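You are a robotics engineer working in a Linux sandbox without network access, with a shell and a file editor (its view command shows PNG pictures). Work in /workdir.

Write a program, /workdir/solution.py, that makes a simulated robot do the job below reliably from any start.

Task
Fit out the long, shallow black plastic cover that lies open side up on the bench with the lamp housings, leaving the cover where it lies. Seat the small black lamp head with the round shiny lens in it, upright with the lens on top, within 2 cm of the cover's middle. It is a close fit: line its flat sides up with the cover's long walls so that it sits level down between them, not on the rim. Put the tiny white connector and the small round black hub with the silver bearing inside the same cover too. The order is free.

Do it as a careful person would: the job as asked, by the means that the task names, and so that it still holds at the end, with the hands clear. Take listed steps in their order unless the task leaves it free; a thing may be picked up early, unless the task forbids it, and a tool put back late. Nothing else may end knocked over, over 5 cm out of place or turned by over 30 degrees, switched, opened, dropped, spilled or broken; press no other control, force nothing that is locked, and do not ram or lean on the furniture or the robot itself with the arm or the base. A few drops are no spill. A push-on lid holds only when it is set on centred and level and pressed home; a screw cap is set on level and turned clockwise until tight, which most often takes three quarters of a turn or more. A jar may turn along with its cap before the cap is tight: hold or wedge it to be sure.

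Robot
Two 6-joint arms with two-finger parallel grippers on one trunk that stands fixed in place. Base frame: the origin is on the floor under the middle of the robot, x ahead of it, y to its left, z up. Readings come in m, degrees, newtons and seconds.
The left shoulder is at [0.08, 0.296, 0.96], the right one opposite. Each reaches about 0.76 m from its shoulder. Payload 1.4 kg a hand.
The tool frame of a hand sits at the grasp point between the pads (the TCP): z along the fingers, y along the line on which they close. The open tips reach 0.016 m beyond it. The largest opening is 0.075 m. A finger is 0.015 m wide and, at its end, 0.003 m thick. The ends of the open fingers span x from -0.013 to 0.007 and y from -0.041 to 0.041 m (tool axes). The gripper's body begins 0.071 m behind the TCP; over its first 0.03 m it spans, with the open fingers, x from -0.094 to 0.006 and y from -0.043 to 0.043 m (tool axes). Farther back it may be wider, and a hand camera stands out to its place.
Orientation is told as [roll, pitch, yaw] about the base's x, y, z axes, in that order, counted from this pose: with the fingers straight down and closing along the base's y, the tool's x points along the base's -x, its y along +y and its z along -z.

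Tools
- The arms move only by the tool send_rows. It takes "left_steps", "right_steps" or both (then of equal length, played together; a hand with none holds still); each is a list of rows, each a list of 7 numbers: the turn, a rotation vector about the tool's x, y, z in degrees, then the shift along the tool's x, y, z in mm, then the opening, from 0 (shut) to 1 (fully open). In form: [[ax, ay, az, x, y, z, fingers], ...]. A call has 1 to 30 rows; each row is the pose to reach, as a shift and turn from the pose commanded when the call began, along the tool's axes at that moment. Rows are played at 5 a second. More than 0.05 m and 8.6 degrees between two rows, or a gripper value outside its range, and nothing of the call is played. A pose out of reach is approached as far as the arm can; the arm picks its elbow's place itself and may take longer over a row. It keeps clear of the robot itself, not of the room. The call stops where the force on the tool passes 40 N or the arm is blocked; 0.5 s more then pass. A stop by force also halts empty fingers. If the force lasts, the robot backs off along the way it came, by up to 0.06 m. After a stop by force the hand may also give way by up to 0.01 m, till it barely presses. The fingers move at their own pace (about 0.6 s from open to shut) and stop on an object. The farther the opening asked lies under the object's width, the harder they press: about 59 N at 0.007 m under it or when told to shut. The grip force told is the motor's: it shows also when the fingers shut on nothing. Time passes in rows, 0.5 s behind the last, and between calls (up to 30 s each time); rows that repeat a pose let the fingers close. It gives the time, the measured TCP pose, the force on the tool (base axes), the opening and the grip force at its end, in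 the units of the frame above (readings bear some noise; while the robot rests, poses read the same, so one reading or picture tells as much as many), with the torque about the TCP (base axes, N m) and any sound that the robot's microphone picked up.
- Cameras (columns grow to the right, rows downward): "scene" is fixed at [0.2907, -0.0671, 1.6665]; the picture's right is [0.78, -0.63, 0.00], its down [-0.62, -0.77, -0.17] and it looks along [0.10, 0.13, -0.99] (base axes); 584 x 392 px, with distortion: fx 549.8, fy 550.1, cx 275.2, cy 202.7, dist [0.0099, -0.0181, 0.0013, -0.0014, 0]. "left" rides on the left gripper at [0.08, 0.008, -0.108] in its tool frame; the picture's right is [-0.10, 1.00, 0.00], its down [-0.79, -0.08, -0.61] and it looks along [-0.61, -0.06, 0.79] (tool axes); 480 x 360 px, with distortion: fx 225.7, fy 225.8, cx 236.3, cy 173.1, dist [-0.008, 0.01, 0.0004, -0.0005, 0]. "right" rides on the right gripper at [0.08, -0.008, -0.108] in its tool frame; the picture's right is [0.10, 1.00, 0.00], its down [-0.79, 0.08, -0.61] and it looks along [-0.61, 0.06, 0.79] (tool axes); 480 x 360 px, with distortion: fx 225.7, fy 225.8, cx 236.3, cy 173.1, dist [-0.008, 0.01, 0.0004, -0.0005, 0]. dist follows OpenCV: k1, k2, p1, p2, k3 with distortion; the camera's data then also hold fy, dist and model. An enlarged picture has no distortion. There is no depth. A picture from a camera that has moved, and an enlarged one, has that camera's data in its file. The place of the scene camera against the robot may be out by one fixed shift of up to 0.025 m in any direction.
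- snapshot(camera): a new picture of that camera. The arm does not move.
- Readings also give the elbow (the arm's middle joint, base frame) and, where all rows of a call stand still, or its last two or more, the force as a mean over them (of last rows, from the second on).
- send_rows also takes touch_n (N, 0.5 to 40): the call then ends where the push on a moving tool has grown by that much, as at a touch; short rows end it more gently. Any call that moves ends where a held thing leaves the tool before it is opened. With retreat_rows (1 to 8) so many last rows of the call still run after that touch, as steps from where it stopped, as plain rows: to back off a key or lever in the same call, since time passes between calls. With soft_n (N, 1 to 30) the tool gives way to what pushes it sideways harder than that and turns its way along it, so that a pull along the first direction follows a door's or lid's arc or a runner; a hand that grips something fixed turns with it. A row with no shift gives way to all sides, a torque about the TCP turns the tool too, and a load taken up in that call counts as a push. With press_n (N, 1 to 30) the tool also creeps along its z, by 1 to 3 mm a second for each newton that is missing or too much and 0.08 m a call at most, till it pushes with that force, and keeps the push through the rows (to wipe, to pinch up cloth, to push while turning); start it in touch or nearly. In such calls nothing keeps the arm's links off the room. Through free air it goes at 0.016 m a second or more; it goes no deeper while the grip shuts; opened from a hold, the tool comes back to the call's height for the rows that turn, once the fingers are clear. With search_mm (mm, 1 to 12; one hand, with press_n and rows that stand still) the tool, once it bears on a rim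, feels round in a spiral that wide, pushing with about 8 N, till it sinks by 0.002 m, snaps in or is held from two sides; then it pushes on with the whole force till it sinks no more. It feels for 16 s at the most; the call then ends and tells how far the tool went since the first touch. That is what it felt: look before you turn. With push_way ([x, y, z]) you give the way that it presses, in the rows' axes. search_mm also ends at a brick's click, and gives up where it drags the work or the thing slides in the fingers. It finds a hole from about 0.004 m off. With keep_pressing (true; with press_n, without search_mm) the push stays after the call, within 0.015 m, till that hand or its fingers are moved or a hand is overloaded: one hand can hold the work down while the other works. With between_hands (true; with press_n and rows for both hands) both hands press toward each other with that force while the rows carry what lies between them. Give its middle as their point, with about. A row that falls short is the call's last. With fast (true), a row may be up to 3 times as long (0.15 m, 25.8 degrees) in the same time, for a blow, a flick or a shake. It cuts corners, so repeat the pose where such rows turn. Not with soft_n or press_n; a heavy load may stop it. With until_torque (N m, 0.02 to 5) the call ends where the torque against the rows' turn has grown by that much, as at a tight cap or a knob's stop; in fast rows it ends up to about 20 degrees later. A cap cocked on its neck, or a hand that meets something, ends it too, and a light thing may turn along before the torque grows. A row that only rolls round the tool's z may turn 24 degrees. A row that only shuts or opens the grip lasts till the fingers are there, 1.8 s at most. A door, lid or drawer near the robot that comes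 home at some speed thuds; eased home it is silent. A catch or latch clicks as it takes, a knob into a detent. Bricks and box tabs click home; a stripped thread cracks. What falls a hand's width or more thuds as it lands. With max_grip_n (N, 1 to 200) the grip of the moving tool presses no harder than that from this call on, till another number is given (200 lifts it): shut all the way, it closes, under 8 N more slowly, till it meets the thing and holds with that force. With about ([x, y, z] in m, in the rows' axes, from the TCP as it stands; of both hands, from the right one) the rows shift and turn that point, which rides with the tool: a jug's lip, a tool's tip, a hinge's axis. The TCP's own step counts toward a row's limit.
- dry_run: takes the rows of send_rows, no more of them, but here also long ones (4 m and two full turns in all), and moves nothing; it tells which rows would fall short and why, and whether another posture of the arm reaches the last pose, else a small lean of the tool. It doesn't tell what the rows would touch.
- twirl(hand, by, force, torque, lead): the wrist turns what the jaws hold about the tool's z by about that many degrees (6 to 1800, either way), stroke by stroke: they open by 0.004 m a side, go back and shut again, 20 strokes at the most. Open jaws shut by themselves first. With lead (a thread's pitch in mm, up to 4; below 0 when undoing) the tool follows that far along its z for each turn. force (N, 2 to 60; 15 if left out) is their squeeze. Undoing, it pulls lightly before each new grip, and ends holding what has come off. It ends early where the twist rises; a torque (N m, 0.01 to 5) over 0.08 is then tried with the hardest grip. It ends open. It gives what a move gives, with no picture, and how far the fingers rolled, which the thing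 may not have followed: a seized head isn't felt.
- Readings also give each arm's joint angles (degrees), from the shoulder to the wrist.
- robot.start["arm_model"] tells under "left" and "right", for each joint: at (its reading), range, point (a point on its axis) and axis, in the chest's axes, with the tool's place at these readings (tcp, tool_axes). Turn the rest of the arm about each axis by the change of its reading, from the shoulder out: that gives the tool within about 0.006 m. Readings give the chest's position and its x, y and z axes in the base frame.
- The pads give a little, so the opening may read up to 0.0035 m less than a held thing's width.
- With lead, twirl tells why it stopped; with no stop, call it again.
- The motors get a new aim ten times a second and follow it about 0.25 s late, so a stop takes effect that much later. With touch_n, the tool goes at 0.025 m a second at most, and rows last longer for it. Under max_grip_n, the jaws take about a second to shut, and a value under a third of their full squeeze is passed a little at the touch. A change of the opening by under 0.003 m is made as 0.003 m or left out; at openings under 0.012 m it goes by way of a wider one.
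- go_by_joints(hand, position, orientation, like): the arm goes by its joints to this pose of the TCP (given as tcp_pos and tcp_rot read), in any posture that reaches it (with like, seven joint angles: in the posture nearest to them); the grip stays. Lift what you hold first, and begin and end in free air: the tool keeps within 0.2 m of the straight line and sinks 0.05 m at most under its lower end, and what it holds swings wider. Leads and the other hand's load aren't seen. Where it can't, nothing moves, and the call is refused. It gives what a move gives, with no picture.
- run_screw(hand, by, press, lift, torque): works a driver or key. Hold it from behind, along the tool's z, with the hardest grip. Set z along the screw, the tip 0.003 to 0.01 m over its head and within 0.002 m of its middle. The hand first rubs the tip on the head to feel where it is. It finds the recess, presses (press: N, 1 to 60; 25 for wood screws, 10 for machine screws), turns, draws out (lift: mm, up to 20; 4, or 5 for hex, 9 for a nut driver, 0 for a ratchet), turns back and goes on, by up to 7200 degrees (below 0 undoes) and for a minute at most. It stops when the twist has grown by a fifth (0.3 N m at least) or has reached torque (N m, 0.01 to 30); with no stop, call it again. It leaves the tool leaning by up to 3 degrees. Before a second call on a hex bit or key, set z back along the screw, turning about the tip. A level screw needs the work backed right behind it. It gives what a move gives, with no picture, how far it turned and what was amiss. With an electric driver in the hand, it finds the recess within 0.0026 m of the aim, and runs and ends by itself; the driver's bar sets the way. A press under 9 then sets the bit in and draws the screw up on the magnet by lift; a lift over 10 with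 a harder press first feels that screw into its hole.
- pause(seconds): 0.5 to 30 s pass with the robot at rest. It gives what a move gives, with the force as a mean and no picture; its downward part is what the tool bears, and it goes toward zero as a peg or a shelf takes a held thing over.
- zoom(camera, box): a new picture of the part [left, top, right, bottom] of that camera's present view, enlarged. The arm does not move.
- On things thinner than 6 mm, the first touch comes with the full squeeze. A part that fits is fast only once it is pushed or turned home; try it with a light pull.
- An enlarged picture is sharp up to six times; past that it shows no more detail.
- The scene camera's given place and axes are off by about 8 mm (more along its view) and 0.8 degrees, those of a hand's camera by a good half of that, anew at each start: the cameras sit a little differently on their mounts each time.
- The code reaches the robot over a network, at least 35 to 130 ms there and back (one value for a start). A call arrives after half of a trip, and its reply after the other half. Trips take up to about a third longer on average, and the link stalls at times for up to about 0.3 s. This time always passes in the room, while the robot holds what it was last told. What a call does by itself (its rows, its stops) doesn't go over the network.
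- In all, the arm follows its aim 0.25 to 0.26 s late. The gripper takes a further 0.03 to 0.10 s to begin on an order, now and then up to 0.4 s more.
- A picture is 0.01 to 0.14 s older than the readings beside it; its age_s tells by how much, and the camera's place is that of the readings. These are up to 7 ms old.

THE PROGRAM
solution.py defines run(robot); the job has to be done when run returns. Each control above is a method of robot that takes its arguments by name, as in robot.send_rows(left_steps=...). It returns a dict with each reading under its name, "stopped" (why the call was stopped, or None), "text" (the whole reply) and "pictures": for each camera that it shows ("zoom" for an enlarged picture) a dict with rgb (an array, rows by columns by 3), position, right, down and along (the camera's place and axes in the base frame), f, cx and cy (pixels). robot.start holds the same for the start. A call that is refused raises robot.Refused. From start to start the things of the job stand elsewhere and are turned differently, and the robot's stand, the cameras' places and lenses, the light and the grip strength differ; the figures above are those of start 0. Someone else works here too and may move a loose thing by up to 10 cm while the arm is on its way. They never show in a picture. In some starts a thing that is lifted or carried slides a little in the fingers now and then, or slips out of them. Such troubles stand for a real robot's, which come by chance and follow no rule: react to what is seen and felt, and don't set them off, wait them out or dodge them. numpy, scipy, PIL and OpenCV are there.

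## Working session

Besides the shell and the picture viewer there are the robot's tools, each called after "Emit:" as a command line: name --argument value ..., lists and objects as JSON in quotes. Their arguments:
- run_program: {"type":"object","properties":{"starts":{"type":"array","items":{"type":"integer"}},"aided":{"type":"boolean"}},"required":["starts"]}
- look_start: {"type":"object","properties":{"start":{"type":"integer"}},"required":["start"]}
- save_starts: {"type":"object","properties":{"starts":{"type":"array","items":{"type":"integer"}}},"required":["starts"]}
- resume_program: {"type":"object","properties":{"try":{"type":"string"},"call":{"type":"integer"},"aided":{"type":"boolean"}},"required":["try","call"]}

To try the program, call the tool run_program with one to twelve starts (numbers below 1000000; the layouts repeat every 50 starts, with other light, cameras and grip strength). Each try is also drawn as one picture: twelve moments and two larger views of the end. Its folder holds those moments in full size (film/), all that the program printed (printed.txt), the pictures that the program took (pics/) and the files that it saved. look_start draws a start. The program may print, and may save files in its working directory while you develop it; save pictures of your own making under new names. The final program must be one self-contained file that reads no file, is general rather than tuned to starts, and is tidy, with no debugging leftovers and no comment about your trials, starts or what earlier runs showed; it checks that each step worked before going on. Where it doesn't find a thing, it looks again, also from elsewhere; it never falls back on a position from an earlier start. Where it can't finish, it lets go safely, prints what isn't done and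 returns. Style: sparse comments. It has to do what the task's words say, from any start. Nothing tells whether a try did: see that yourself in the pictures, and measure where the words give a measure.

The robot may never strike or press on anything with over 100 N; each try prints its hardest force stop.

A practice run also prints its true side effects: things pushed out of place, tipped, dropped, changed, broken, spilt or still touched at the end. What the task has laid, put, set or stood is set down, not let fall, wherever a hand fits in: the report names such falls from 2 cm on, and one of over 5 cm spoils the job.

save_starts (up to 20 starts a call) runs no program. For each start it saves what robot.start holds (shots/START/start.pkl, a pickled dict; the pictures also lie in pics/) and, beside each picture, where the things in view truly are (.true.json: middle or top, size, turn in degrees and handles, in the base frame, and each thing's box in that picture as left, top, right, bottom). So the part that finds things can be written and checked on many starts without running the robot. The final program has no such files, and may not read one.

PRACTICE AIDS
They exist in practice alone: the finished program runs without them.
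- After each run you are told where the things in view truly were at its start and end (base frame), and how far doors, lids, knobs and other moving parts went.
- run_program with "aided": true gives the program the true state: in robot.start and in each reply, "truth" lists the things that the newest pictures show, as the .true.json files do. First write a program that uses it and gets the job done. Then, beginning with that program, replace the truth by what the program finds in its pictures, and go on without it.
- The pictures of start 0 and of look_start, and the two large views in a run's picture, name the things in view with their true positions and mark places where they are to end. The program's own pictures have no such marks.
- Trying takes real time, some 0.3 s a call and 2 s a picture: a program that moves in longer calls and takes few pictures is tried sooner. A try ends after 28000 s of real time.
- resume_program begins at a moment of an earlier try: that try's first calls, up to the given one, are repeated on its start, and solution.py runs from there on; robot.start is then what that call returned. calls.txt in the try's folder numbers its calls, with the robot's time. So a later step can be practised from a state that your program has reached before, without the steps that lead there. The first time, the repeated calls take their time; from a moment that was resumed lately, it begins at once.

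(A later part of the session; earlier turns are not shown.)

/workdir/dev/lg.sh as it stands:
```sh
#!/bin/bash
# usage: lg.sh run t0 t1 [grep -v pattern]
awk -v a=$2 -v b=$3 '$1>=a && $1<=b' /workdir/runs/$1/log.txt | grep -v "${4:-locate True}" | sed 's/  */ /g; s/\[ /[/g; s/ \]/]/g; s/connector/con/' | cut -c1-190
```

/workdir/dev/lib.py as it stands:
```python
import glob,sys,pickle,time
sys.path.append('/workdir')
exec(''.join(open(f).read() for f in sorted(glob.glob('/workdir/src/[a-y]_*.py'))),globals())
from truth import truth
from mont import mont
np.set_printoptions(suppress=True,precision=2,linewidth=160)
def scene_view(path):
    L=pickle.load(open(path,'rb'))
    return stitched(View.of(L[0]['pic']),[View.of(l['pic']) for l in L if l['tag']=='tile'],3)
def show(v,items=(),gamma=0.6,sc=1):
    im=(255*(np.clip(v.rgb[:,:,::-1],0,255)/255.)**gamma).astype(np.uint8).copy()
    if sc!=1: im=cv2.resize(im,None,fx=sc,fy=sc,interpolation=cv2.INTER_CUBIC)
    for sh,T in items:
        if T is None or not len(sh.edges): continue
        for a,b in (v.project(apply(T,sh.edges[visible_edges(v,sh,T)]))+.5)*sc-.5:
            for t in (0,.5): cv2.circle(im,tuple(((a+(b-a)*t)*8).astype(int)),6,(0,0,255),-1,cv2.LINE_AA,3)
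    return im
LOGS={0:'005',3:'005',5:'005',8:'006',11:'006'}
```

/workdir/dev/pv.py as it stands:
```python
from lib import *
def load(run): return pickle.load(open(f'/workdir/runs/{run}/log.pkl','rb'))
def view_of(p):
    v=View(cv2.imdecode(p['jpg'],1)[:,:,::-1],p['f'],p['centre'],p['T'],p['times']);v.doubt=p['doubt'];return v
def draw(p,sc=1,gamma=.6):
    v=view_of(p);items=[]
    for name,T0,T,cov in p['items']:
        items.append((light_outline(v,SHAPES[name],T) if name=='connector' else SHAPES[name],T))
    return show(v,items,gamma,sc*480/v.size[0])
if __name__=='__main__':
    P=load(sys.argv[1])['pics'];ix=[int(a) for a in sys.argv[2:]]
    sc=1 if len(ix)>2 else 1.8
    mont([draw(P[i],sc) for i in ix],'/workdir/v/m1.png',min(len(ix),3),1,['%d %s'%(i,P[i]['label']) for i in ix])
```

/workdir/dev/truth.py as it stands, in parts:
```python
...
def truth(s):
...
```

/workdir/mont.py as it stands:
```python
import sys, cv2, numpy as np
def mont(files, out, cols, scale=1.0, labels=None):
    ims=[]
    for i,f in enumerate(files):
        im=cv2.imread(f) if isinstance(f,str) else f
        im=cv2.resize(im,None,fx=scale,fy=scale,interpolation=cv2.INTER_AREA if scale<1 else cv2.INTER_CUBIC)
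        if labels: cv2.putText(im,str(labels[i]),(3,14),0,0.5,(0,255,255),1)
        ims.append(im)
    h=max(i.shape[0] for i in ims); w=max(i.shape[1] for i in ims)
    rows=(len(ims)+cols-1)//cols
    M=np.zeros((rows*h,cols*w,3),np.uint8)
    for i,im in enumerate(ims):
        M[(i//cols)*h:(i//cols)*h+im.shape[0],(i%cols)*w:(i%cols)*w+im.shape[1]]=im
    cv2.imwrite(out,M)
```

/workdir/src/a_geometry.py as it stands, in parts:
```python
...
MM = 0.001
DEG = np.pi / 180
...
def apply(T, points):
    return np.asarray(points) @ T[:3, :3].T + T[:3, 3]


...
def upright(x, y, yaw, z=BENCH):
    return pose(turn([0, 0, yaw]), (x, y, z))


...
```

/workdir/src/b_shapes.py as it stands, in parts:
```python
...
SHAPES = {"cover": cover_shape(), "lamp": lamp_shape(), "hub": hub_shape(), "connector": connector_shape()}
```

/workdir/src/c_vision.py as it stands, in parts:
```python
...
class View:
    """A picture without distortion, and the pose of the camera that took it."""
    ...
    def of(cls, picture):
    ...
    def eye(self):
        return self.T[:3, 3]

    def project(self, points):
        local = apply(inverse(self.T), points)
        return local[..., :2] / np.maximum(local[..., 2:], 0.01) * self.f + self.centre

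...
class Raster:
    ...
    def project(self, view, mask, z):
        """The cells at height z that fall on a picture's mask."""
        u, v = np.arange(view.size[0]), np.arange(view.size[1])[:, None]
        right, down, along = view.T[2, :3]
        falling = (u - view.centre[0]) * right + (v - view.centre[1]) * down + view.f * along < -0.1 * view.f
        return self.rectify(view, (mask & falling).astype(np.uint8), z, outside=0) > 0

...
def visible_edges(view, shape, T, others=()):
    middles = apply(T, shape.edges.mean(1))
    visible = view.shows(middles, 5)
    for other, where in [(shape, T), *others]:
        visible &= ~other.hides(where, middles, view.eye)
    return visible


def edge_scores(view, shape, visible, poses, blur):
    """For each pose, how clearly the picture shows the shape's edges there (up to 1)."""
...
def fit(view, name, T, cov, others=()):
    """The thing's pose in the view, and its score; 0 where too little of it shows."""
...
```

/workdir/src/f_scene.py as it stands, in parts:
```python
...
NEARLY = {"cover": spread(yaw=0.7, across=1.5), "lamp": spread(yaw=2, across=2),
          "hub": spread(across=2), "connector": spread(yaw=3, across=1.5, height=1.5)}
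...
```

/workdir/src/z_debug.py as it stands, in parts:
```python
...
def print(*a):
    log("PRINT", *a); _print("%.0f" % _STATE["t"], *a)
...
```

```bash
cd /workdir; dev/lg.sh 010_start1 565 652 | cut -c1-175
```

```text
 567.9 move #657 l [272.1 512.1 270.] r[0. -25. 45.] miss [1.1 1.1 -3.4] [-0.3 0.4 -0.3] open 43.5 F [-1.0, -1.8, -1.1]
 568.8 mosaic #247
 568.8 fit #-1 cover 0.77 [583.8 -96.9 0.] r[0. 0. 22.2] moved [-1.5 0.5 0.] | true [567. -79.] yaw 22.0 tilt 0 z [0. 22.]
 568.8 fit #-1 lamp 0.68 [391.5 -25.7 0.] r[0. 0. 42.1] moved [0. 0. 0.] | true [377. -9.] yaw -47.0 tilt 0 z [0. 56.]
 568.8 fit #-1 hub 0.72 [514.9 184.2 -0.2] r[-0.6 -0. 0.3] moved [0. -0. 0.] | true [500. 200.] yaw -50.0 tilt 0 z [0. 22.]
 568.8 fit #-1 con 0.81 [523.6 -136.4 5.5] r[3. 4.6 -54.2] moved [-0. 0. 0.] | true [508. -118.] yaw 128.0 tilt 0 z [4. 10.] rel [-69.3 -14.1 7.]
 568.8 survey {'con': True, 'hub': False, 'lamp': False} rise 0.02146640949588785
 568.8 cover [583.8 -96.9 0.] r[0. 0. 22.2] [0. 0. 0.] r[0. 0. -0.] | true [567. -79.] yaw 22.0 tilt 0 z [0. 22.]
 568.8 lamp [391.5 -25.7 0.] r[0. 0. 42.1] [-151.3 138.5 0.] r[0. 0. 20.] | true [377. -9.] yaw -47.0 tilt 0 z [0. 56.]
 568.8 con [523.6 -136.4 5.5] r[3. 4.6 -54.2] [-70.6 -13.9 5.5] r[3. 4.6 -76.4] | true [508. -118.] yaw 128.0 tilt 0 z [4. 10.] rel [-69.3 -14.1 7.]
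 568.8 hub [514.9 184.2 -0.2] r[-0.6 -0. 0.3] [42.2 286.3 -0.2] r[-0.6 -0. -21.9] | true [500. 200.] yaw -50.0 tilt 0 z [0. 22.]
 568.8 PLAN hub left cost 1.3 [506.5 186.6 27.9] r[-0.8 -40.2 -13.8] cover [-44. 9. 13.] height 0.038 via [0.5 0.]
 575.4 move #669 l [350.8 226.2 270.] r[0. -25. -14.2] miss [0.4 -1. -2.4] [-0.1 0.6 0.3] open 43.5 F [-1.8, 2.3, -2.0]
 577.2 jaws 0.052000000000000005 0.0515 0.0
 580.0 move #672 l [479.8 193.4 127.9] r[-0.8 -40.2 -13.8] miss [0.6 0.8 1.8] [0. -0.3 0.2] open 51.5 F [-1.5, -0.5, 1.9]
 580.0 fit #248 hub 0.80 [514.2 184.2 0.2] r[-0.6 -0.1 0.3] moved [-0.8 -0. 0.4] | true [500. 200.] yaw -50.0 tilt 0 z [0. 22.]
 582.7 move #675 l [505.8 186.6 58.9] r[-0.8 -40.2 -13.8] miss [-1.7 0.8 -0.5] [0.3 0.3 0.1] open 51.5 F [-4.8, 0.3, 1.5]
 582.7 fit #249 hub 0.78 [514.3 184.2 0.2] r[-0.6 -0.1 0.3] moved [0.1 0.1 0.4] | true [500. 200.] yaw -50.0 tilt 0 z [0. 22.]
 584.9 move #678 l [505.8 186.7 27.9] r[-0.8 -40.2 -13.8] miss [0.3 1.2 0.4] [-0. 0.2 0.] open 51.5 F [-0.4, -1.1, 0.5]
 584.9 fit #250 hub 0.84 [514. 184.3 -0.1] r[-0.6 -0.1 0.3] moved [-0.2 0. 0.1] | true [500. 200.] yaw -50.0 tilt 0 z [0. 22.]
 588.2 jaws 0 0.0295 26.7
 588.2 fit #251 hub 0.85 [514. 185.9 -0.] r[-0.6 -0. 0.3] moved [-0.3 0.1 0.2] | true [500. 202.] yaw -51.0 tilt 0 z [0. 22.]
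 588.2 grip [11.1 -0. 26.5] in cover [42.1 288.2 -0.] r[-0.6 -0. -21.8]
 590.1 move #684 l [505.8 186.7 65.4] r[-1.1 -40. -13.3] miss [0.3 -0. 0.6] [-0.1 -0.3 -0.2] open 29.5 F [0.7, 0.5, -1.9]
 590.1 fit #252 hub 0.79 [516.1 185.1 37.3] r[-0.5 0.7 0.4] moved [2.1 -0.3 -0.5] | true [500. 201.] yaw -51.0 tilt 0 z [37. 60.]
 590.1 grip [9.8 0.2 28.2] in cover [43.7 286.7 37.3] r[-0.5 0.7 -21.8]
 592.6 move #687 l [508.2 140. 65.7] r[-0.9 -41. -20.3] miss [-1.1 -0.6 -1.1] [0.1 0.2 -0.1] open 29.5 F [-6.6, 3.1, 1.0]
 592.6 fit #253 hub 0.79 [518.4 136.4 36.9] r[-0.6 -0.8 -6.5] moved [0.1 -0.2 0.] | true [502. 153.] yaw -57.0 tilt 1 z [37. 59.]
 592.6 grip [9.6 0. 28.3] in cover [27.4 240.7 36.9] r[-0.6 -0.8 -28.6]
 594.9 move #690 l [513.7 92.9 65.9] r[-1. -40.1 -27.2] miss [-0.1 0.7 -1.1] [0.2 -0.1 0.1] open 29.5 F [-3.0, 2.3, 0.9]
 594.9 fit #254 hub 0.61 [523.6 89.9 38.3] r[-1.9 -6.2 -13.2] moved [0.2 0. 1.5] | true [507. 107.] yaw -64.0 tilt 0 z [37. 59.]
 594.9 grip [8.5 0.1 27.3] in cover [14.7 195.7 38.3] r[-1.9 -6.2 -35.3]
 597.2 move #693 l [521.2 43.9 65.4] r[-0.7 -33.8 -34.2] miss [0.1 -0.2 0.] [-0.4 0.1 0.] open 29.5 F [-5.8, 3.3, -0.2]
 597.2 fit #255 hub 0.85 [528.3 39.2 36.8] r[0.4 3.7 -20.] moved [0.6 -0.8 -1.7] | true [513. 56.] yaw -71.0 tilt 6 z [34. 62.]
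 597.2 grip [8.7 -0.2 29.2] in cover [-0. 147. 36.8] r[0.4 3.7 -42.2]
 599.5 move #696 l [523.8 -1.3 66.5] r[-0.7 -37.6 -41.] miss [-0.1 -0.3 0.4] [0.2 0.1 -0.] open 29.5 F [-3.1, 1.3, 1.5]
 599.5 fit #256 hub 0.72 [532.4 -7.7 38.6] r[-1.2 -3.5 -27.] moved [-0.3 0.7 1.7] | true [516. 10.] yaw -78.0 tilt 3 z [36. 60.]
 599.5 grip [8.2 0.1 27.5] in cover [-14. 102. 38.6] r[-1.2 -3.5 -49.2]
 601.8 move #699 l [530.1 -50.7 65.5] r[-0.4 -33.7 -48.1] miss [-0. -0.2 -0.1] [-0.1 -0. 0.] open 29.5 F [-7.6, 5.0, 0.6]
 601.8 fit #257 hub 0.49 [534. -57.9 46.9] r[-2.1 -7.7 -33.6] moved [-2. -1.7 8.7] | true [520. -39.] yaw -85.0 tilt 7 z [33. 61.]
 601.8 grip [3.5 -2.6 20.3] in cover [-31.5 55. 46.9] r[-2.1 -7.7 -55.8]
 604.1 move #702 l [538.7 -98.9 57.7] r[-0.4 -25.9 -54.9] miss [4.9 -3.6 17.] [-2.5 -3. -0.4] open 29.5 F [-4.9, 4.4, 2.4]
 604.1 locate False 258 shift [0. 0. 0.] turn [0. 0. 0.] sd [0.7 0.7 0.7 3.7 3.6 2.8]
 604.1 fit #259 hub 0.60 [539.8 -107.8 53.] r[0.5 -2.9 -41.1] moved [-5.8 1.9 -2.4] | true [517. -78.] yaw -93.0 tilt 15 z [13. 49.] rel [-46. 19.7 31.]
 604.1 grip [8.8 -6.4 19.9] in cover [-44.9 6.5 53.] r[0.5 -2.9 -63.2]
 604.1 locate False 260 shift [0. 0. 0.] turn [0. 0. 0.] sd [0.7 0.7 0.7 3.7 3.6 2.8]
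 604.1 fit #261 cover 0.35 [591.8 -102.5 4.8] r[-1.4 -0.6 21.4] moved [8. -5.6 4.8] | true [567. -79.] yaw 22.0 tilt 0 z [0. 22.]
 604.1 PRINT the cover is not where it was
 606.2 move #706 l [543.5 -102.5 59.7] r[0.7 -29.7 -55.8] miss [0. 0. 1.2] [0. -0. 0.2] open 29.5 F [8.1, -6.6, -0.5]
 606.2 fit #262 hub 0.37 [537.9 -103.5 42.3] r[0.7 -0.9 -41.] moved [-0.7 2.8 3.7] | true [528. -87.] yaw -93.0 tilt 11 z [21. 53.] rel [-39.2 7.2 37.]
 606.2 grip [8.8 -6.4 19.9] in cover [-45.5 8.4 38.6] r[0.4 -3. -63.2]
 608.4 move #709 l [539.2 -53.1 59.7] r[0. -29. -48.5] miss [-2.1 1.6 -4.] [0.4 0.9 0.1] open 29.5 F [5.3, -4.0, -1.4]
 608.4 fit #263 hub 0.48 [536.5 -63.6 37.8] r[-1.2 -5.4 -34.2] moved [4.4 -2.4 3.2] | true [525. -44.] yaw -86.0 tilt 13 z [20. 54.]
 608.4 grip [3.1 -4.6 19.3] in cover [-31.3 48.7 37.8] r[-1.2 -5.4 -56.4]
 610.7 move #712 l [531.4 -3.1 56.9] r[-0.5 -23.1 -41.3] miss [-0.7 -0.2 -0.2] [0.2 0.2 -0.2] open 29.5 F [6.6, -5.1, -0.6]
 610.7 fit #264 hub 0.62 [531.9 -11.1 33.3] r[-0.3 -1.4 -27.4] moved [1.7 -0.1 -5.9] | true [518. 9.] yaw -80.0 tilt 17 z [20. 58.]
 610.7 grip [4.1 -3.5 25.2] in cover [-15.7 99.1 33.3] r[-0.3 -1.4 -49.6]
 613.0 move #715 l [525.4 45.5 62.9] r[-0.7 -21.6 -34.2] miss [0.7 0.3 0.8] [-0.4 -0.2 0.1] open 29.5 F [6.3, -3.2, -1.7]
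 613.0 fit #265 hub 0.58 [529.5 40. 33.6] r[-1.7 -5.7 -20.] moved [1.2 1.2 -6.7] | true [514. 59.] yaw -73.0 tilt 18 z [27. 65.]
 613.0 grip [6.4 -1.8 31.5] in cover [1.3 147.3 33.6] r[-1.7 -5.7 -42.2]
 615.3 move #718 l [521.7 90.8 70.] r[-0.9 -16.4 -27.2] miss [1.8 -0.8 2.5] [-0.2 -0.4 -0.] open 29.5 F [-0.9, 1.4, -1.1]
 615.3 fit #266 hub 0.58 [526.6 84.1 41.6] r[-0.8 -2.4 -13.4] moved [1.6 -1.3 -0.3] | true [510. 103.] yaw -67.0 tilt 23 z [33. 76.]
 615.3 grip [4.6 -2.2 32.4] in cover [15.3 189.2 41.6] r[-0.8 -2.4 -35.5]
 617.8 move #721 l [516. 139.9 70.5] r[-1.2 -14.6 -20.4] miss [-0.2 0.1 -0.3] [0.1 -0.1 0.1] open 29.5 F [0.2, 0.0, -1.8]
 617.8 fit #267 hub 0.62 [517.9 136.1 41.1] r[-1.1 -3.2 -6.2] moved [-0.3 1.4 2.4] | true [502. 154.] yaw -61.0 tilt 25 z [30. 74.]
 617.8 grip [4.6 -1.1 30.] in cover [26.9 240.7 41.1] r[-1.1 -3.2 -28.4]
 620.0 move #724 l [513. 186.3 68.2] r[-1.4 -11.5 -13.7] miss [1.7 -0.1 0.6] [-0.1 -0.2 -0.1] open 29.5 F [4.9, -1.6, -1.2]
 620.0 fit #268 hub 0.63 [517.3 184.1 38.1] r[-0.8 0.5 0.4] moved [1.3 1.3 -1.4] | true [500. 200.] yaw -55.0 tilt 28 z [27. 74.]
 620.0 grip [4. 0.6 31.4] in cover [44.4 285.3 38.1] r[-0.8 0.5 -21.8]
 620.0 fit #269 hub 0.63 [516.1 184.3 39.2] r[-0.7 0.8 0.4] moved [-1.2 0.2 1.] | true [500. 200.] yaw -55.0 tilt 28 z [27. 74.]
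 620.0 grip [4.9 0.5 30.2] in cover [43.4 286. 39.2] r[-0.7 0.8 -21.8]
 622.2 move #729 l [512.3 184.8 59.5] r[-1.2 -12.6 -13.8] miss [-0.8 -0.6 0.3] [-0.2 0.4 -0.] open 29.5 F [4.6, -1.2, -0.6]
 622.2 fit #270 hub 0.62 [514.1 184.8 28.6] r[-0.6 0.3 0.4] moved [0.9 -0.1 -0.9] | true [497. 201.] yaw -55.0 tilt 28 z [18. 64.]
 622.2 grip [4.2 0.6 31.3] in cover [41.7 287.2 28.6] r[-0.6 0.3 -21.7]
 624.7 move #732 l [511.5 185. 35.3] r[-1.5 -12.3 -13.6] miss [-0.6 0.6 1.6] [0.4 0.2 0.3] open 29.5 F [1.2, 0.0, 3.7]
 624.7 fit #271 hub 0.68 [511.2 186.4 8.] r[0.3 2.3 0.8] moved [-2.5 0.4 1.3] | true [497. 202.] yaw -54.0 tilt 28 z [-4. 42.]
 624.7 grip [6.4 0.4 29.5] in cover [39.6 289.7 8.] r[0.3 2.3 -21.3]
 626.6 move #735 l [512.9 184.9 59.1] r[-1.5 -14.5 -13.7] miss [-0.9 0.7 -1.2] [0.2 -0. 0.3] open 29.5 F [2.3, -1.2, -1.3]
 626.6 fit #272 hub 0.63 [514.2 185. 25.6] r[-0.6 -1. 0.6] moved [1.3 -0.1 -0.7] | true [498. 201.] yaw -54.0 tilt 26 z [15. 59.]
 626.6 grip [5.3 0.6 30.5] in cover [41.8 287.4 25.6] r[-0.6 -1. -21.5]
 628.9 move #738 l [511.6 184.9 34.7] r[-1.2 -14.4 -13.5] miss [-0.2 -0.1 2.] [-0.2 0.3 0.] open 29.5 F [2.1, -0.1, 3.8]
 628.9 fit #273 hub 0.69 [512.6 184.4 7.4] r[-0.6 0.1 0.5] moved [-1.3 0.1 0.7] | true [498. 200.] yaw -54.0 tilt 26 z [-4. 40.]
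 628.9 grip [6.3 0.3 29.5] in cover [40.2 287.4 7.4] r[-0.6 0.1 -21.6]
 630.7 move #741 l [513. 184.9 28.5] r[-1.4 -14.3 -13.4] miss [-1.5 -0.3 8.2] [0. 0. 0.] open 29.5 F [-3.7, 2.6, 6.7]
 630.7 fit #274 hub 0.70 [512.5 184.4 7.9] r[-0.6 0.4 0.6] moved [-0.6 0.3 0.5] | true [499. 200.] yaw -54.0 tilt 26 z [-4. 40.]
 630.7 grip [6.9 0.4 28.8] in cover [40.1 287.4 7.9] r[-0.6 0.4 -21.6]
 632.8 move #744 l [513.6 184.6 25.5] r[-1.4 -14.4 -13.3] miss [-0.5 -0.3 12.1] [-0.1 -0.2 0.1] open 29.5 F [-3.0, 1.9, 8.3]
 632.8 fit #275 hub 0.71 [513.3 183.9 7.4] r[-0.5 0.6 0.6] moved [0.1 -0.2 -0.4] | true [499. 200.] yaw -54.0 tilt 25 z [-4. 40.]
 632.8 grip [6.8 0.3 29.3] in cover [40.6 286.7 7.4] r[-0.5 0.6 -21.6]
 632.8 sink short 7.5
 634.7 move #747 l [513. 184.9 59.1] r[-1.4 -15.3 -13.6] miss [-0.6 0.2 -0.1] [-0. 0.2 0.1] open 29.5 F [0.1, 0.4, -3.4]
 634.7 fit #276 hub 0.62 [517.3 182.8 24.3] r[-1.5 -2.7 0.5] moved [4.5 -1. -2.4] | true [499. 200.] yaw -54.0 tilt 25 z [16. 59.]
 634.7 grip [3. 0.5 32.7] in cover [43.9 284.1 24.3] r[-1.5 -2.7 -21.7]
 636.3 move #750 l [510.2 185.4 61.6] r[-1.3 -12.1 -13.7] miss [1.8 -1. -0.5] [-0.1 -0.3 -0.1] open 29.5 F [-5.2, 1.1, 0.8]
 636.3 fit #277 hub 0.62 [516.5 182.6 29.8] r[-0.9 -0.5 0.3] moved [0.3 -0.2 -0.2] | true [498. 199.] yaw -55.0 tilt 28 z [21. 66.]
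 636.3 grip [2.8 0.3 33.] in cover [43.1 284.3 29.8] r[-0.9 -0.5 -21.9]
 637.9 trim [-2.5 1.6 -0.8]
 637.9 fit #278 hub 0.60 [514.1 183.1 29.3] r[-0.8 -0.2 0.2] moved [-0.3 0.1 0.3] | true [496. 200.] yaw -55.0 tilt 28 z [20. 65.]
 637.9 grip [3. 0.3 32.6] in cover [41. 285.6 29.3] r[-0.8 -0.2 -21.9]
 640.6 move #756 l [510.4 185.6 36.3] r[-1.5 -12. -13.7] miss [-0.2 1.8 1.4] [0.3 -0.1 0.1] open 29.5 F [-1.3, 0.1, 4.2]
 640.6 fit #279 hub 0.67 [510. 185.1 7.9] r[-0.1 1.7 0.1] moved [-3.4 0.9 2.2] | true [496. 201.] yaw -55.0 tilt 28 z [-4. 42.]
 640.6 grip [6. 0.3 29.6] in cover [38. 289. 7.9] r[-0.1 1.7 -22.1]
 640.6 PRINT the hub does not go down into its place
 643.1 jaws 0.044 0.0445 0.0
 645.1 move #760 l [497.6 188.7 107.6] r[-1.3 -11.9 -13.7] miss [1.7 -0.8 1.4] [0. -0.7 -0.1] open 44.5 F [-0.3, 0.6, -0.3]
 645.1 fit #280 hub 0.84 [500.7 187.1 0.4] r[-0.2 0.5 0.1] moved [-9.3 2. -7.6] | true [486. 203.] yaw -52.0 tilt 0 z [0. 22.]
 650.7 move #763 l [272.1 512.1 270.] r[0. -25. 45.] miss [3.6 1.7 -1.8] [-0.2 0.1 -0.3] open 44.5 F [0.3, -0.5, 0.4]
 651.5 mosaic #281
 651.5 fit #-1 cover 0.76 [583.8 -96.9 0.] r[0. 0. 22.1] moved [-0. 0. 0.] | true [567. -79.] yaw 22.0 tilt 0 z [0. 22.]
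 651.5 fit #-1 lamp 0.67 [391.5 -25.8 0.] r[0. 0. 42.] moved [-0. -0. 0.] | true [377. -9.] yaw -47.0 tilt 0 z [0. 56.]
 651.5 fit #-1 hub 0.46 [503. 187.1 0.6] r[-0.2 0.4 0.1] moved [2. 0.1 0.] | true [486. 203.] yaw -52.0 tilt 0 z [0. 22.]
 651.5 find hub [0.58, 0.49, 0.33, 0] [536.6 -116.9 13.3] r[18.9 -23.8 -4.] | true [486. 203.] yaw -52.0 tilt 0 z [0. 22.]
 651.5 fit #-1 con 0.00 [523.6 -136.4 5.5] r[3. 4.6 -54.2] moved [0. 0. 0.] | true [508. -118.] yaw 128.0 tilt 0 z [4. 10.] rel [-69.3 -14.1 7.]
 651.5 find con [0.81, 0.8, 0.78, 0.78, 0.77, 0.66, 0.26] [523.3 -138.5 -0.7] r[-5.6 -12. 123.6] | true [508. -118.] yaw 128.0 tilt 0 z [4. 10.] rel [-69.3 -14.1 7.]
 651.5 survey {'con': True, 'hub': True, 'lamp': False} rise 0.02146640949588785
 651.5 cover [583.8 -96.9 0.] r[0. 0. 22.1] [0. -0. 0.] r[0. 0. 0.] | true [567. -79.] yaw 22.0 tilt 0 z [0. 22.]
 651.5 lamp [391.5 -25.8 0.] r[0. 0. 42.] [-151.4 138.3 0.] r[0. 0. 19.9] | true [377. -9.] yaw -47.0 tilt 0 z [0. 56.]
 651.5 con [523.3 -138.5 -0.7] r[-5.6 -12. 123.6] [-71.8 -15.8 -0.7] r[-5.6 -12. 101.5] | true [508. -118.] yaw 128.0 tilt 0 z [4. 10.] rel [-69.3 -14.1 7.]
 651.5 hub [536.6 -116.9 13.3] r[18.9 -23.8 -4.] [-51.3 -0.8 13.3] r[18.9 -23.8 -26.1] | true [486. 203.] yaw -52.0 tilt 0 z [0. 22.]
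 651.5 PRINT not done: lamp
 651.5 real 841.345005273819 calls 774
```

```bash
cd /workdir/dev; cat > t5.py <<'E'
from pv import *
P=load('010_start1')['pics']
ims=[]
for k,T in ((247,upright(.5149,.1842,0)),(281,upright(.503,.1871,0)),(281,upright(.5366,-.1169,0))):
    v=view_of(P[k]);im=show(v,[],.6);im2=show(v,[(SHAPES['hub'],T)],.6)
    u,w=v.project(apply(T,(0,0,.015))).astype(int)
    ims+=[cv2.resize(i[max(0,w-90):w+90,u-90:u+90],None,fx=2,fy=2,interpolation=cv2.INTER_CUBIC) for i in (im,im2)]
mont(ims[::2]+ims[1::2],'/workdir/v/m1.png',3,1)
E
python t5.py
```

```text
(no output)
```

View /workdir/v/m1.png

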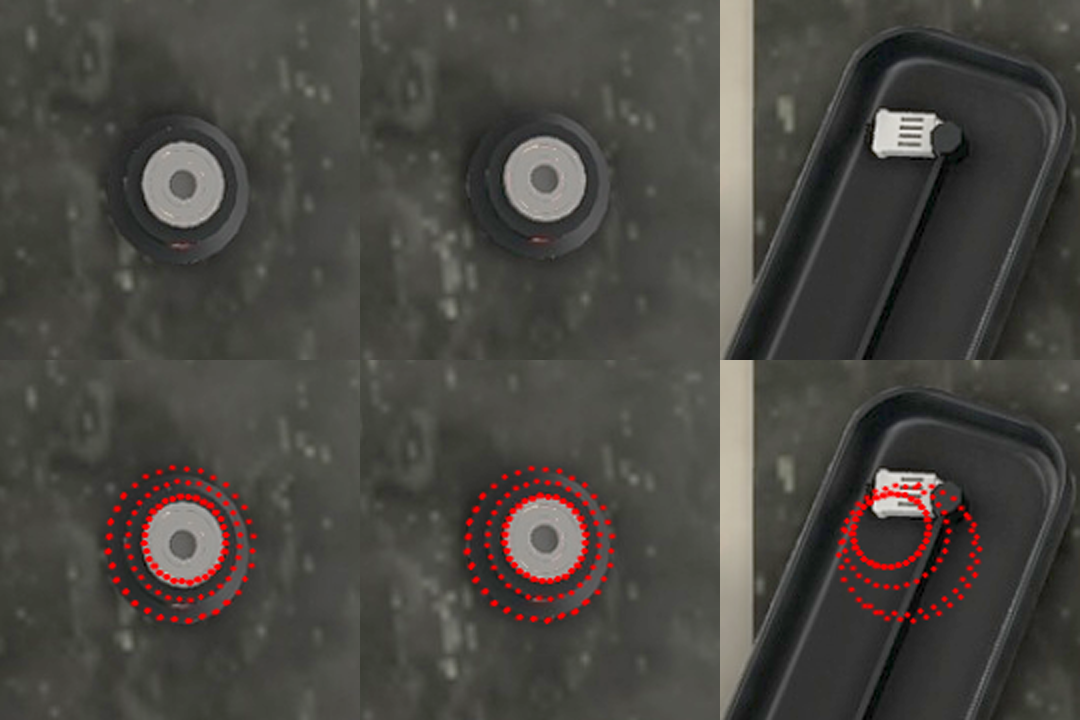

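```bash
cd /workdir/dev; cat > t5.py <<'E'
from pv import *
P=load('010_start1')['pics']
sh=SHAPES['hub']
for k,T in ((247,upright(.5149,.1842,0)),(281,upright(.503,.1871,0)),(281,upright(.5366,-.1169,0))):
    v=view_of(P[k])
    T,s=fit(v,'hub',T,NEARLY['hub']);print(T[:3,3]*1000,s)
    vis=visible_edges(v,sh,T)
    z=sh.edges[:,0,2]
    for h in np.unique(z):
        m=vis&(z==h);print('  ',h,m.sum(),edge_scores(v,sh,m,T[None],.7*MM),edge_scores(v,sh,m,T[None],1.5*MM))
E
python t5.py
```

```text
[516.45 184.35 750.  ] 0.7133691769632644
   0.0 8 [0.16] [0.26]
   0.0077 16 [0.64] [0.67]
   0.022 16 [0.71] [0.69]
   0.0287 48 [0.93] [0.94]
[503.66 186.25 750.  ] 0.6157806700795796
   0.0 8 [0.05] [0.19]
   0.0077 16 [0.49] [0.55]
   0.022 16 [0.59] [0.64]
   0.0287 48 [0.88] [0.93]
[ 533.1  -120.57  750.  ] 0.36181132011417805
   0.0 8 [0.31] [0.4]
   0.0077 13 [0.44] [0.57]
   0.022 16 [0.52] [0.66]
   0.0287 48 [0.26] [0.35]
```

```bash
cd /workdir/dev; cat truth.py; cat > t6.py <<'E'
from lib import *
for s in range(40):
    TR=truth(s);st=pickle.load(open(f'../shots/{s}/start.pkl','rb'));v=View.of(st['pictures']['scene'])
    o='%2d cam %s f%d'%(s,v.eye.round(2),v.f)
    for n in('cover','lamp','hub','connector'):
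        T=upright(*TR[n]['centre'][:2],TR[n]['yaw']*DEG);p=v.project(apply(T,np.concatenate(SHAPES[n].solids)))
        m=min(p.min(),(np.array(v.size)-p).min())
        o+=' %s(%3d,%4d)%4d'%(n[:3],*(T[:2,3]*1000),m)
    print(o,'yaw',TR['cover']['yaw'])
E
python t6.py
```

```text
import json
def truth(s):
    T={};hs=[]
    for c in ['scene','left','right']:
        for t in json.load(open(f'/workdir/shots/{s%50}/pics/000_{c}.true.json'))['things']:
            if 'housing' in t['name']:
                if t['centre'] not in [h['centre'] for h in hs]: hs.append(t)
            else: T[{'black yoke cover':'cover','lamp head':'lamp','red-dot spindle hub':'hub','dropped connector':'connector','insulating tape':'tape'}.get(t['name'],t['name'])]=t
    T['housings']=hs
    return T
 0 cam [ 0.29 -0.07  1.67] f549 cov(616,   8) 111 lam(399,  64) 167 hub(489, 156) 108 con(316,  40) 151 yaw 133.0
 1 cam [0.58 0.18 1.59] f483 cov(567, -79)  49 lam(377,  -9) 148 hub(506, 194)  20 con(451,-153) 175 yaw 22.0
 2 cam [ 0.65 -0.08  1.63] f483 cov(522,-102)  17 lam(484,  62)  98 hub(506, 175) 125 con(326,  40) 176 yaw 82.0
 3 cam [0.5  0.09 1.62] f512 cov(518,-105)  34 lam(354,  21) 119 hub(468, 168)  22 con(366,-102) 159 yaw -105.0
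 4 cam [0.5  0.3  1.61] f473 cov(511,-134) 127 lam(455,   7) 147 hub(553, 220)  24 con(425, -47) 190 yaw -145.0
 5 cam [ 0.38 -0.01  1.68] f534 cov(582, -84)  56 lam(439,  12) 168 hub(586, 175) 126 con(364, -18) 179 yaw 62.0
 6 cam [0.15 0.07 1.59] f473 cov(471, -38) 147 lam(376,  21) 134 hub(610, 105) 128 con(411,  70) 158 yaw -133.0
 7 cam [0.46 0.1  1.62] f507 cov(542, -32)  20 lam(321,  52) 138 hub(401, 197)  54 con(413,-125) 171 yaw 65.0
 8 cam [ 0.46 -0.08  1.64] f490 cov(527, -82)  14 lam(344,  -9) 145 hub(446, 105) 149 con(400, -48) 120 yaw 25.0
 9 cam [0.18 0.05 1.63] f426 cov(534, -79) 107 lam(390,  23) 178 hub(455, 158) 169 con(332,  59) 159 yaw -93.0
10 cam [ 0.09 -0.08  1.58] f449 cov(535, -64) 129 lam(451,  75) 140 hub(479, 168) 126 con(338, -70) 142 yaw 98.0
11 cam [0.6  0.23 1.69] f549 cov(513, -84)  91 lam(431,  83)  58 hub(503,  56)  46 con(347, -90) 169 yaw 136.0
12 cam [0.41 0.4  1.67] f549 cov(454, -74) 142 lam(505, 209)  23 hub(525,  90) 100 con(361, 126) 108 yaw -55.0
13 cam [0.95 0.06 1.53] f474 cov(620,-115)  -7 lam(367, -11) 144 hub(569, 218)  48 con(552,  23)  69 yaw -128.0
14 cam [0.38 0.08 1.63] f549 cov(552,  10)  95 lam(403,  24) 141 hub(450, 149)  63 con(380, -79) 159 yaw 137.0
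15 cam [ 0.52 -0.12  1.62] f549 cov(520, -91)  51 lam(537,  65) 157 hub(671,   9)  90 con(476, -39) 129 yaw 50.0
16 cam [0.46 0.02 1.63] f447 cov(588, -45)  45 lam(464, 103) 104 hub(561, 147)  54 con(393, -58) 180 yaw -105.0
17 cam [0.3  0.17 1.71] f549 cov(481,-110) 120 lam(393,  41) 117 hub(474, 128)  79 con(377, -77) 184 yaw -132.0
18 cam [ 0.36 -0.08  1.66] f454 cov(515,-115)  21 lam(309,  52) 172 hub(419,  87) 161 con(358, -53) 139 yaw 14.0
19 cam [ 0.6  -0.19  1.63] f442 cov(561, -60)  24 lam(301,   8) 167 hub(468, 209) 181 con(429,-148)  84 yaw 89.0
20 cam [ 0.54 -0.11  1.63] f477 cov(600, -77)   8 lam(385,  48) 158 hub(466,  93) 143 con(515,  -8)  94 yaw 45.0
21 cam [0.5  0.08 1.65] f531 cov(568, -49)  39 lam(337,  21) 137 hub(434, 228)  23 con(444,-161) 167 yaw 111.0
22 cam [0.51 0.1  1.65] f549 cov(467,  -5)  -2 lam(363, 119) 106 hub(536, 305)  37 con(456,  88)  61 yaw 47.0
23 cam [0.63 0.22 1.65] f452 cov(541,   8)  49 lam(308, 101) 153 hub(506, 296)  21 con(410,  15) 146 yaw 59.0
24 cam [ 0.67 -0.04  1.63] f507 cov(369,-132)  98 lam(491,   1)  60 hub(584, 133)  19 con(375, 101) 142 yaw -74.0
25 cam [ 0.48 -0.2   1.61] f491 cov(563, -81)  53 lam(367,  20) 174 hub(461, 160) 161 con(404, -22) 153 yaw -147.0
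26 cam [0.55 0.   1.61] f500 cov(525,-139)   0 lam(375,  32) 108 hub(424, 127)  80 con(343, -26) 145 yaw 50.0
27 cam [ 0.54 -0.03  1.6 ] f511 cov(498, -61) -38 lam(458,  69)  49 hub(366, 173) 130 con(364, -25) 107 yaw 23.0
28 cam [ 0.58 -0.07  1.61] f477 cov(511, -88) -16 lam(325,   6) 123 hub(487,  82)  60 con(391, -60)  92 yaw 48.0
29 cam [0.48 0.05 1.6 ] f549 cov(583, -16)   0 lam(510,  46)  83 hub(512, 160)  82 con(482, -17) 129 yaw -139.0
30 cam [0.2  0.2  1.71] f549 cov(506, -62)  86 lam(431,  75) 169 hub(496, 257) 173 con(380, -18) 179 yaw -158.0
31 cam [0.39 0.08 1.63] f549 cov(637,  -9)  82 lam(468, -61) 148 hub(553, 143)  98 con(426, -20) 180 yaw 173.0
32 cam [ 0.42 -0.14  1.62] f549 cov(658, -50)  69 lam(518,  89) 146 hub(561, 208) 139 con(489, -72)  61 yaw 13.0
33 cam [0.57 0.14 1.64] f549 cov(511, -99)  71 lam(394,  67)  93 hub(467, 149)  31 con(316,  50) 149 yaw -22.0
34 cam [ 0.59 -0.05  1.62] f442 cov(465,-113)   9 lam(330,  90) 151 hub(454, 150) 114 con(378,  15) 127 yaw -45.0
35 cam [ 0.33 -0.03  1.68] f549 cov(565, -97)  66 lam(314,  68) 149 hub(526, 113) 142 con(394, -64) 131 yaw -147.0
36 cam [0.23 0.24 1.64] f549 cov(431, -48) 131 lam(313,  25) 135 hub(484, 266)  52 con(265,  93) 101 yaw -130.0
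37 cam [0.55 0.04 1.73] f483 cov(597,  51) -16 lam(460, -18)  95 hub(405, 282)  72 con(264,  98) 176 yaw 155.0
38 cam [ 0.1  -0.1   1.57] f500 cov(500,  29) 112 lam(331,  20) 126 hub(460, 111) 150 con(409,  47) 186 yaw 46.0
39 cam [ 0.66 -0.02  1.7 ] f539 cov(512,  21)  22 lam(387, -31) 110 hub(525, 237)  13 con(328, -61) 153 yaw 110.0
```

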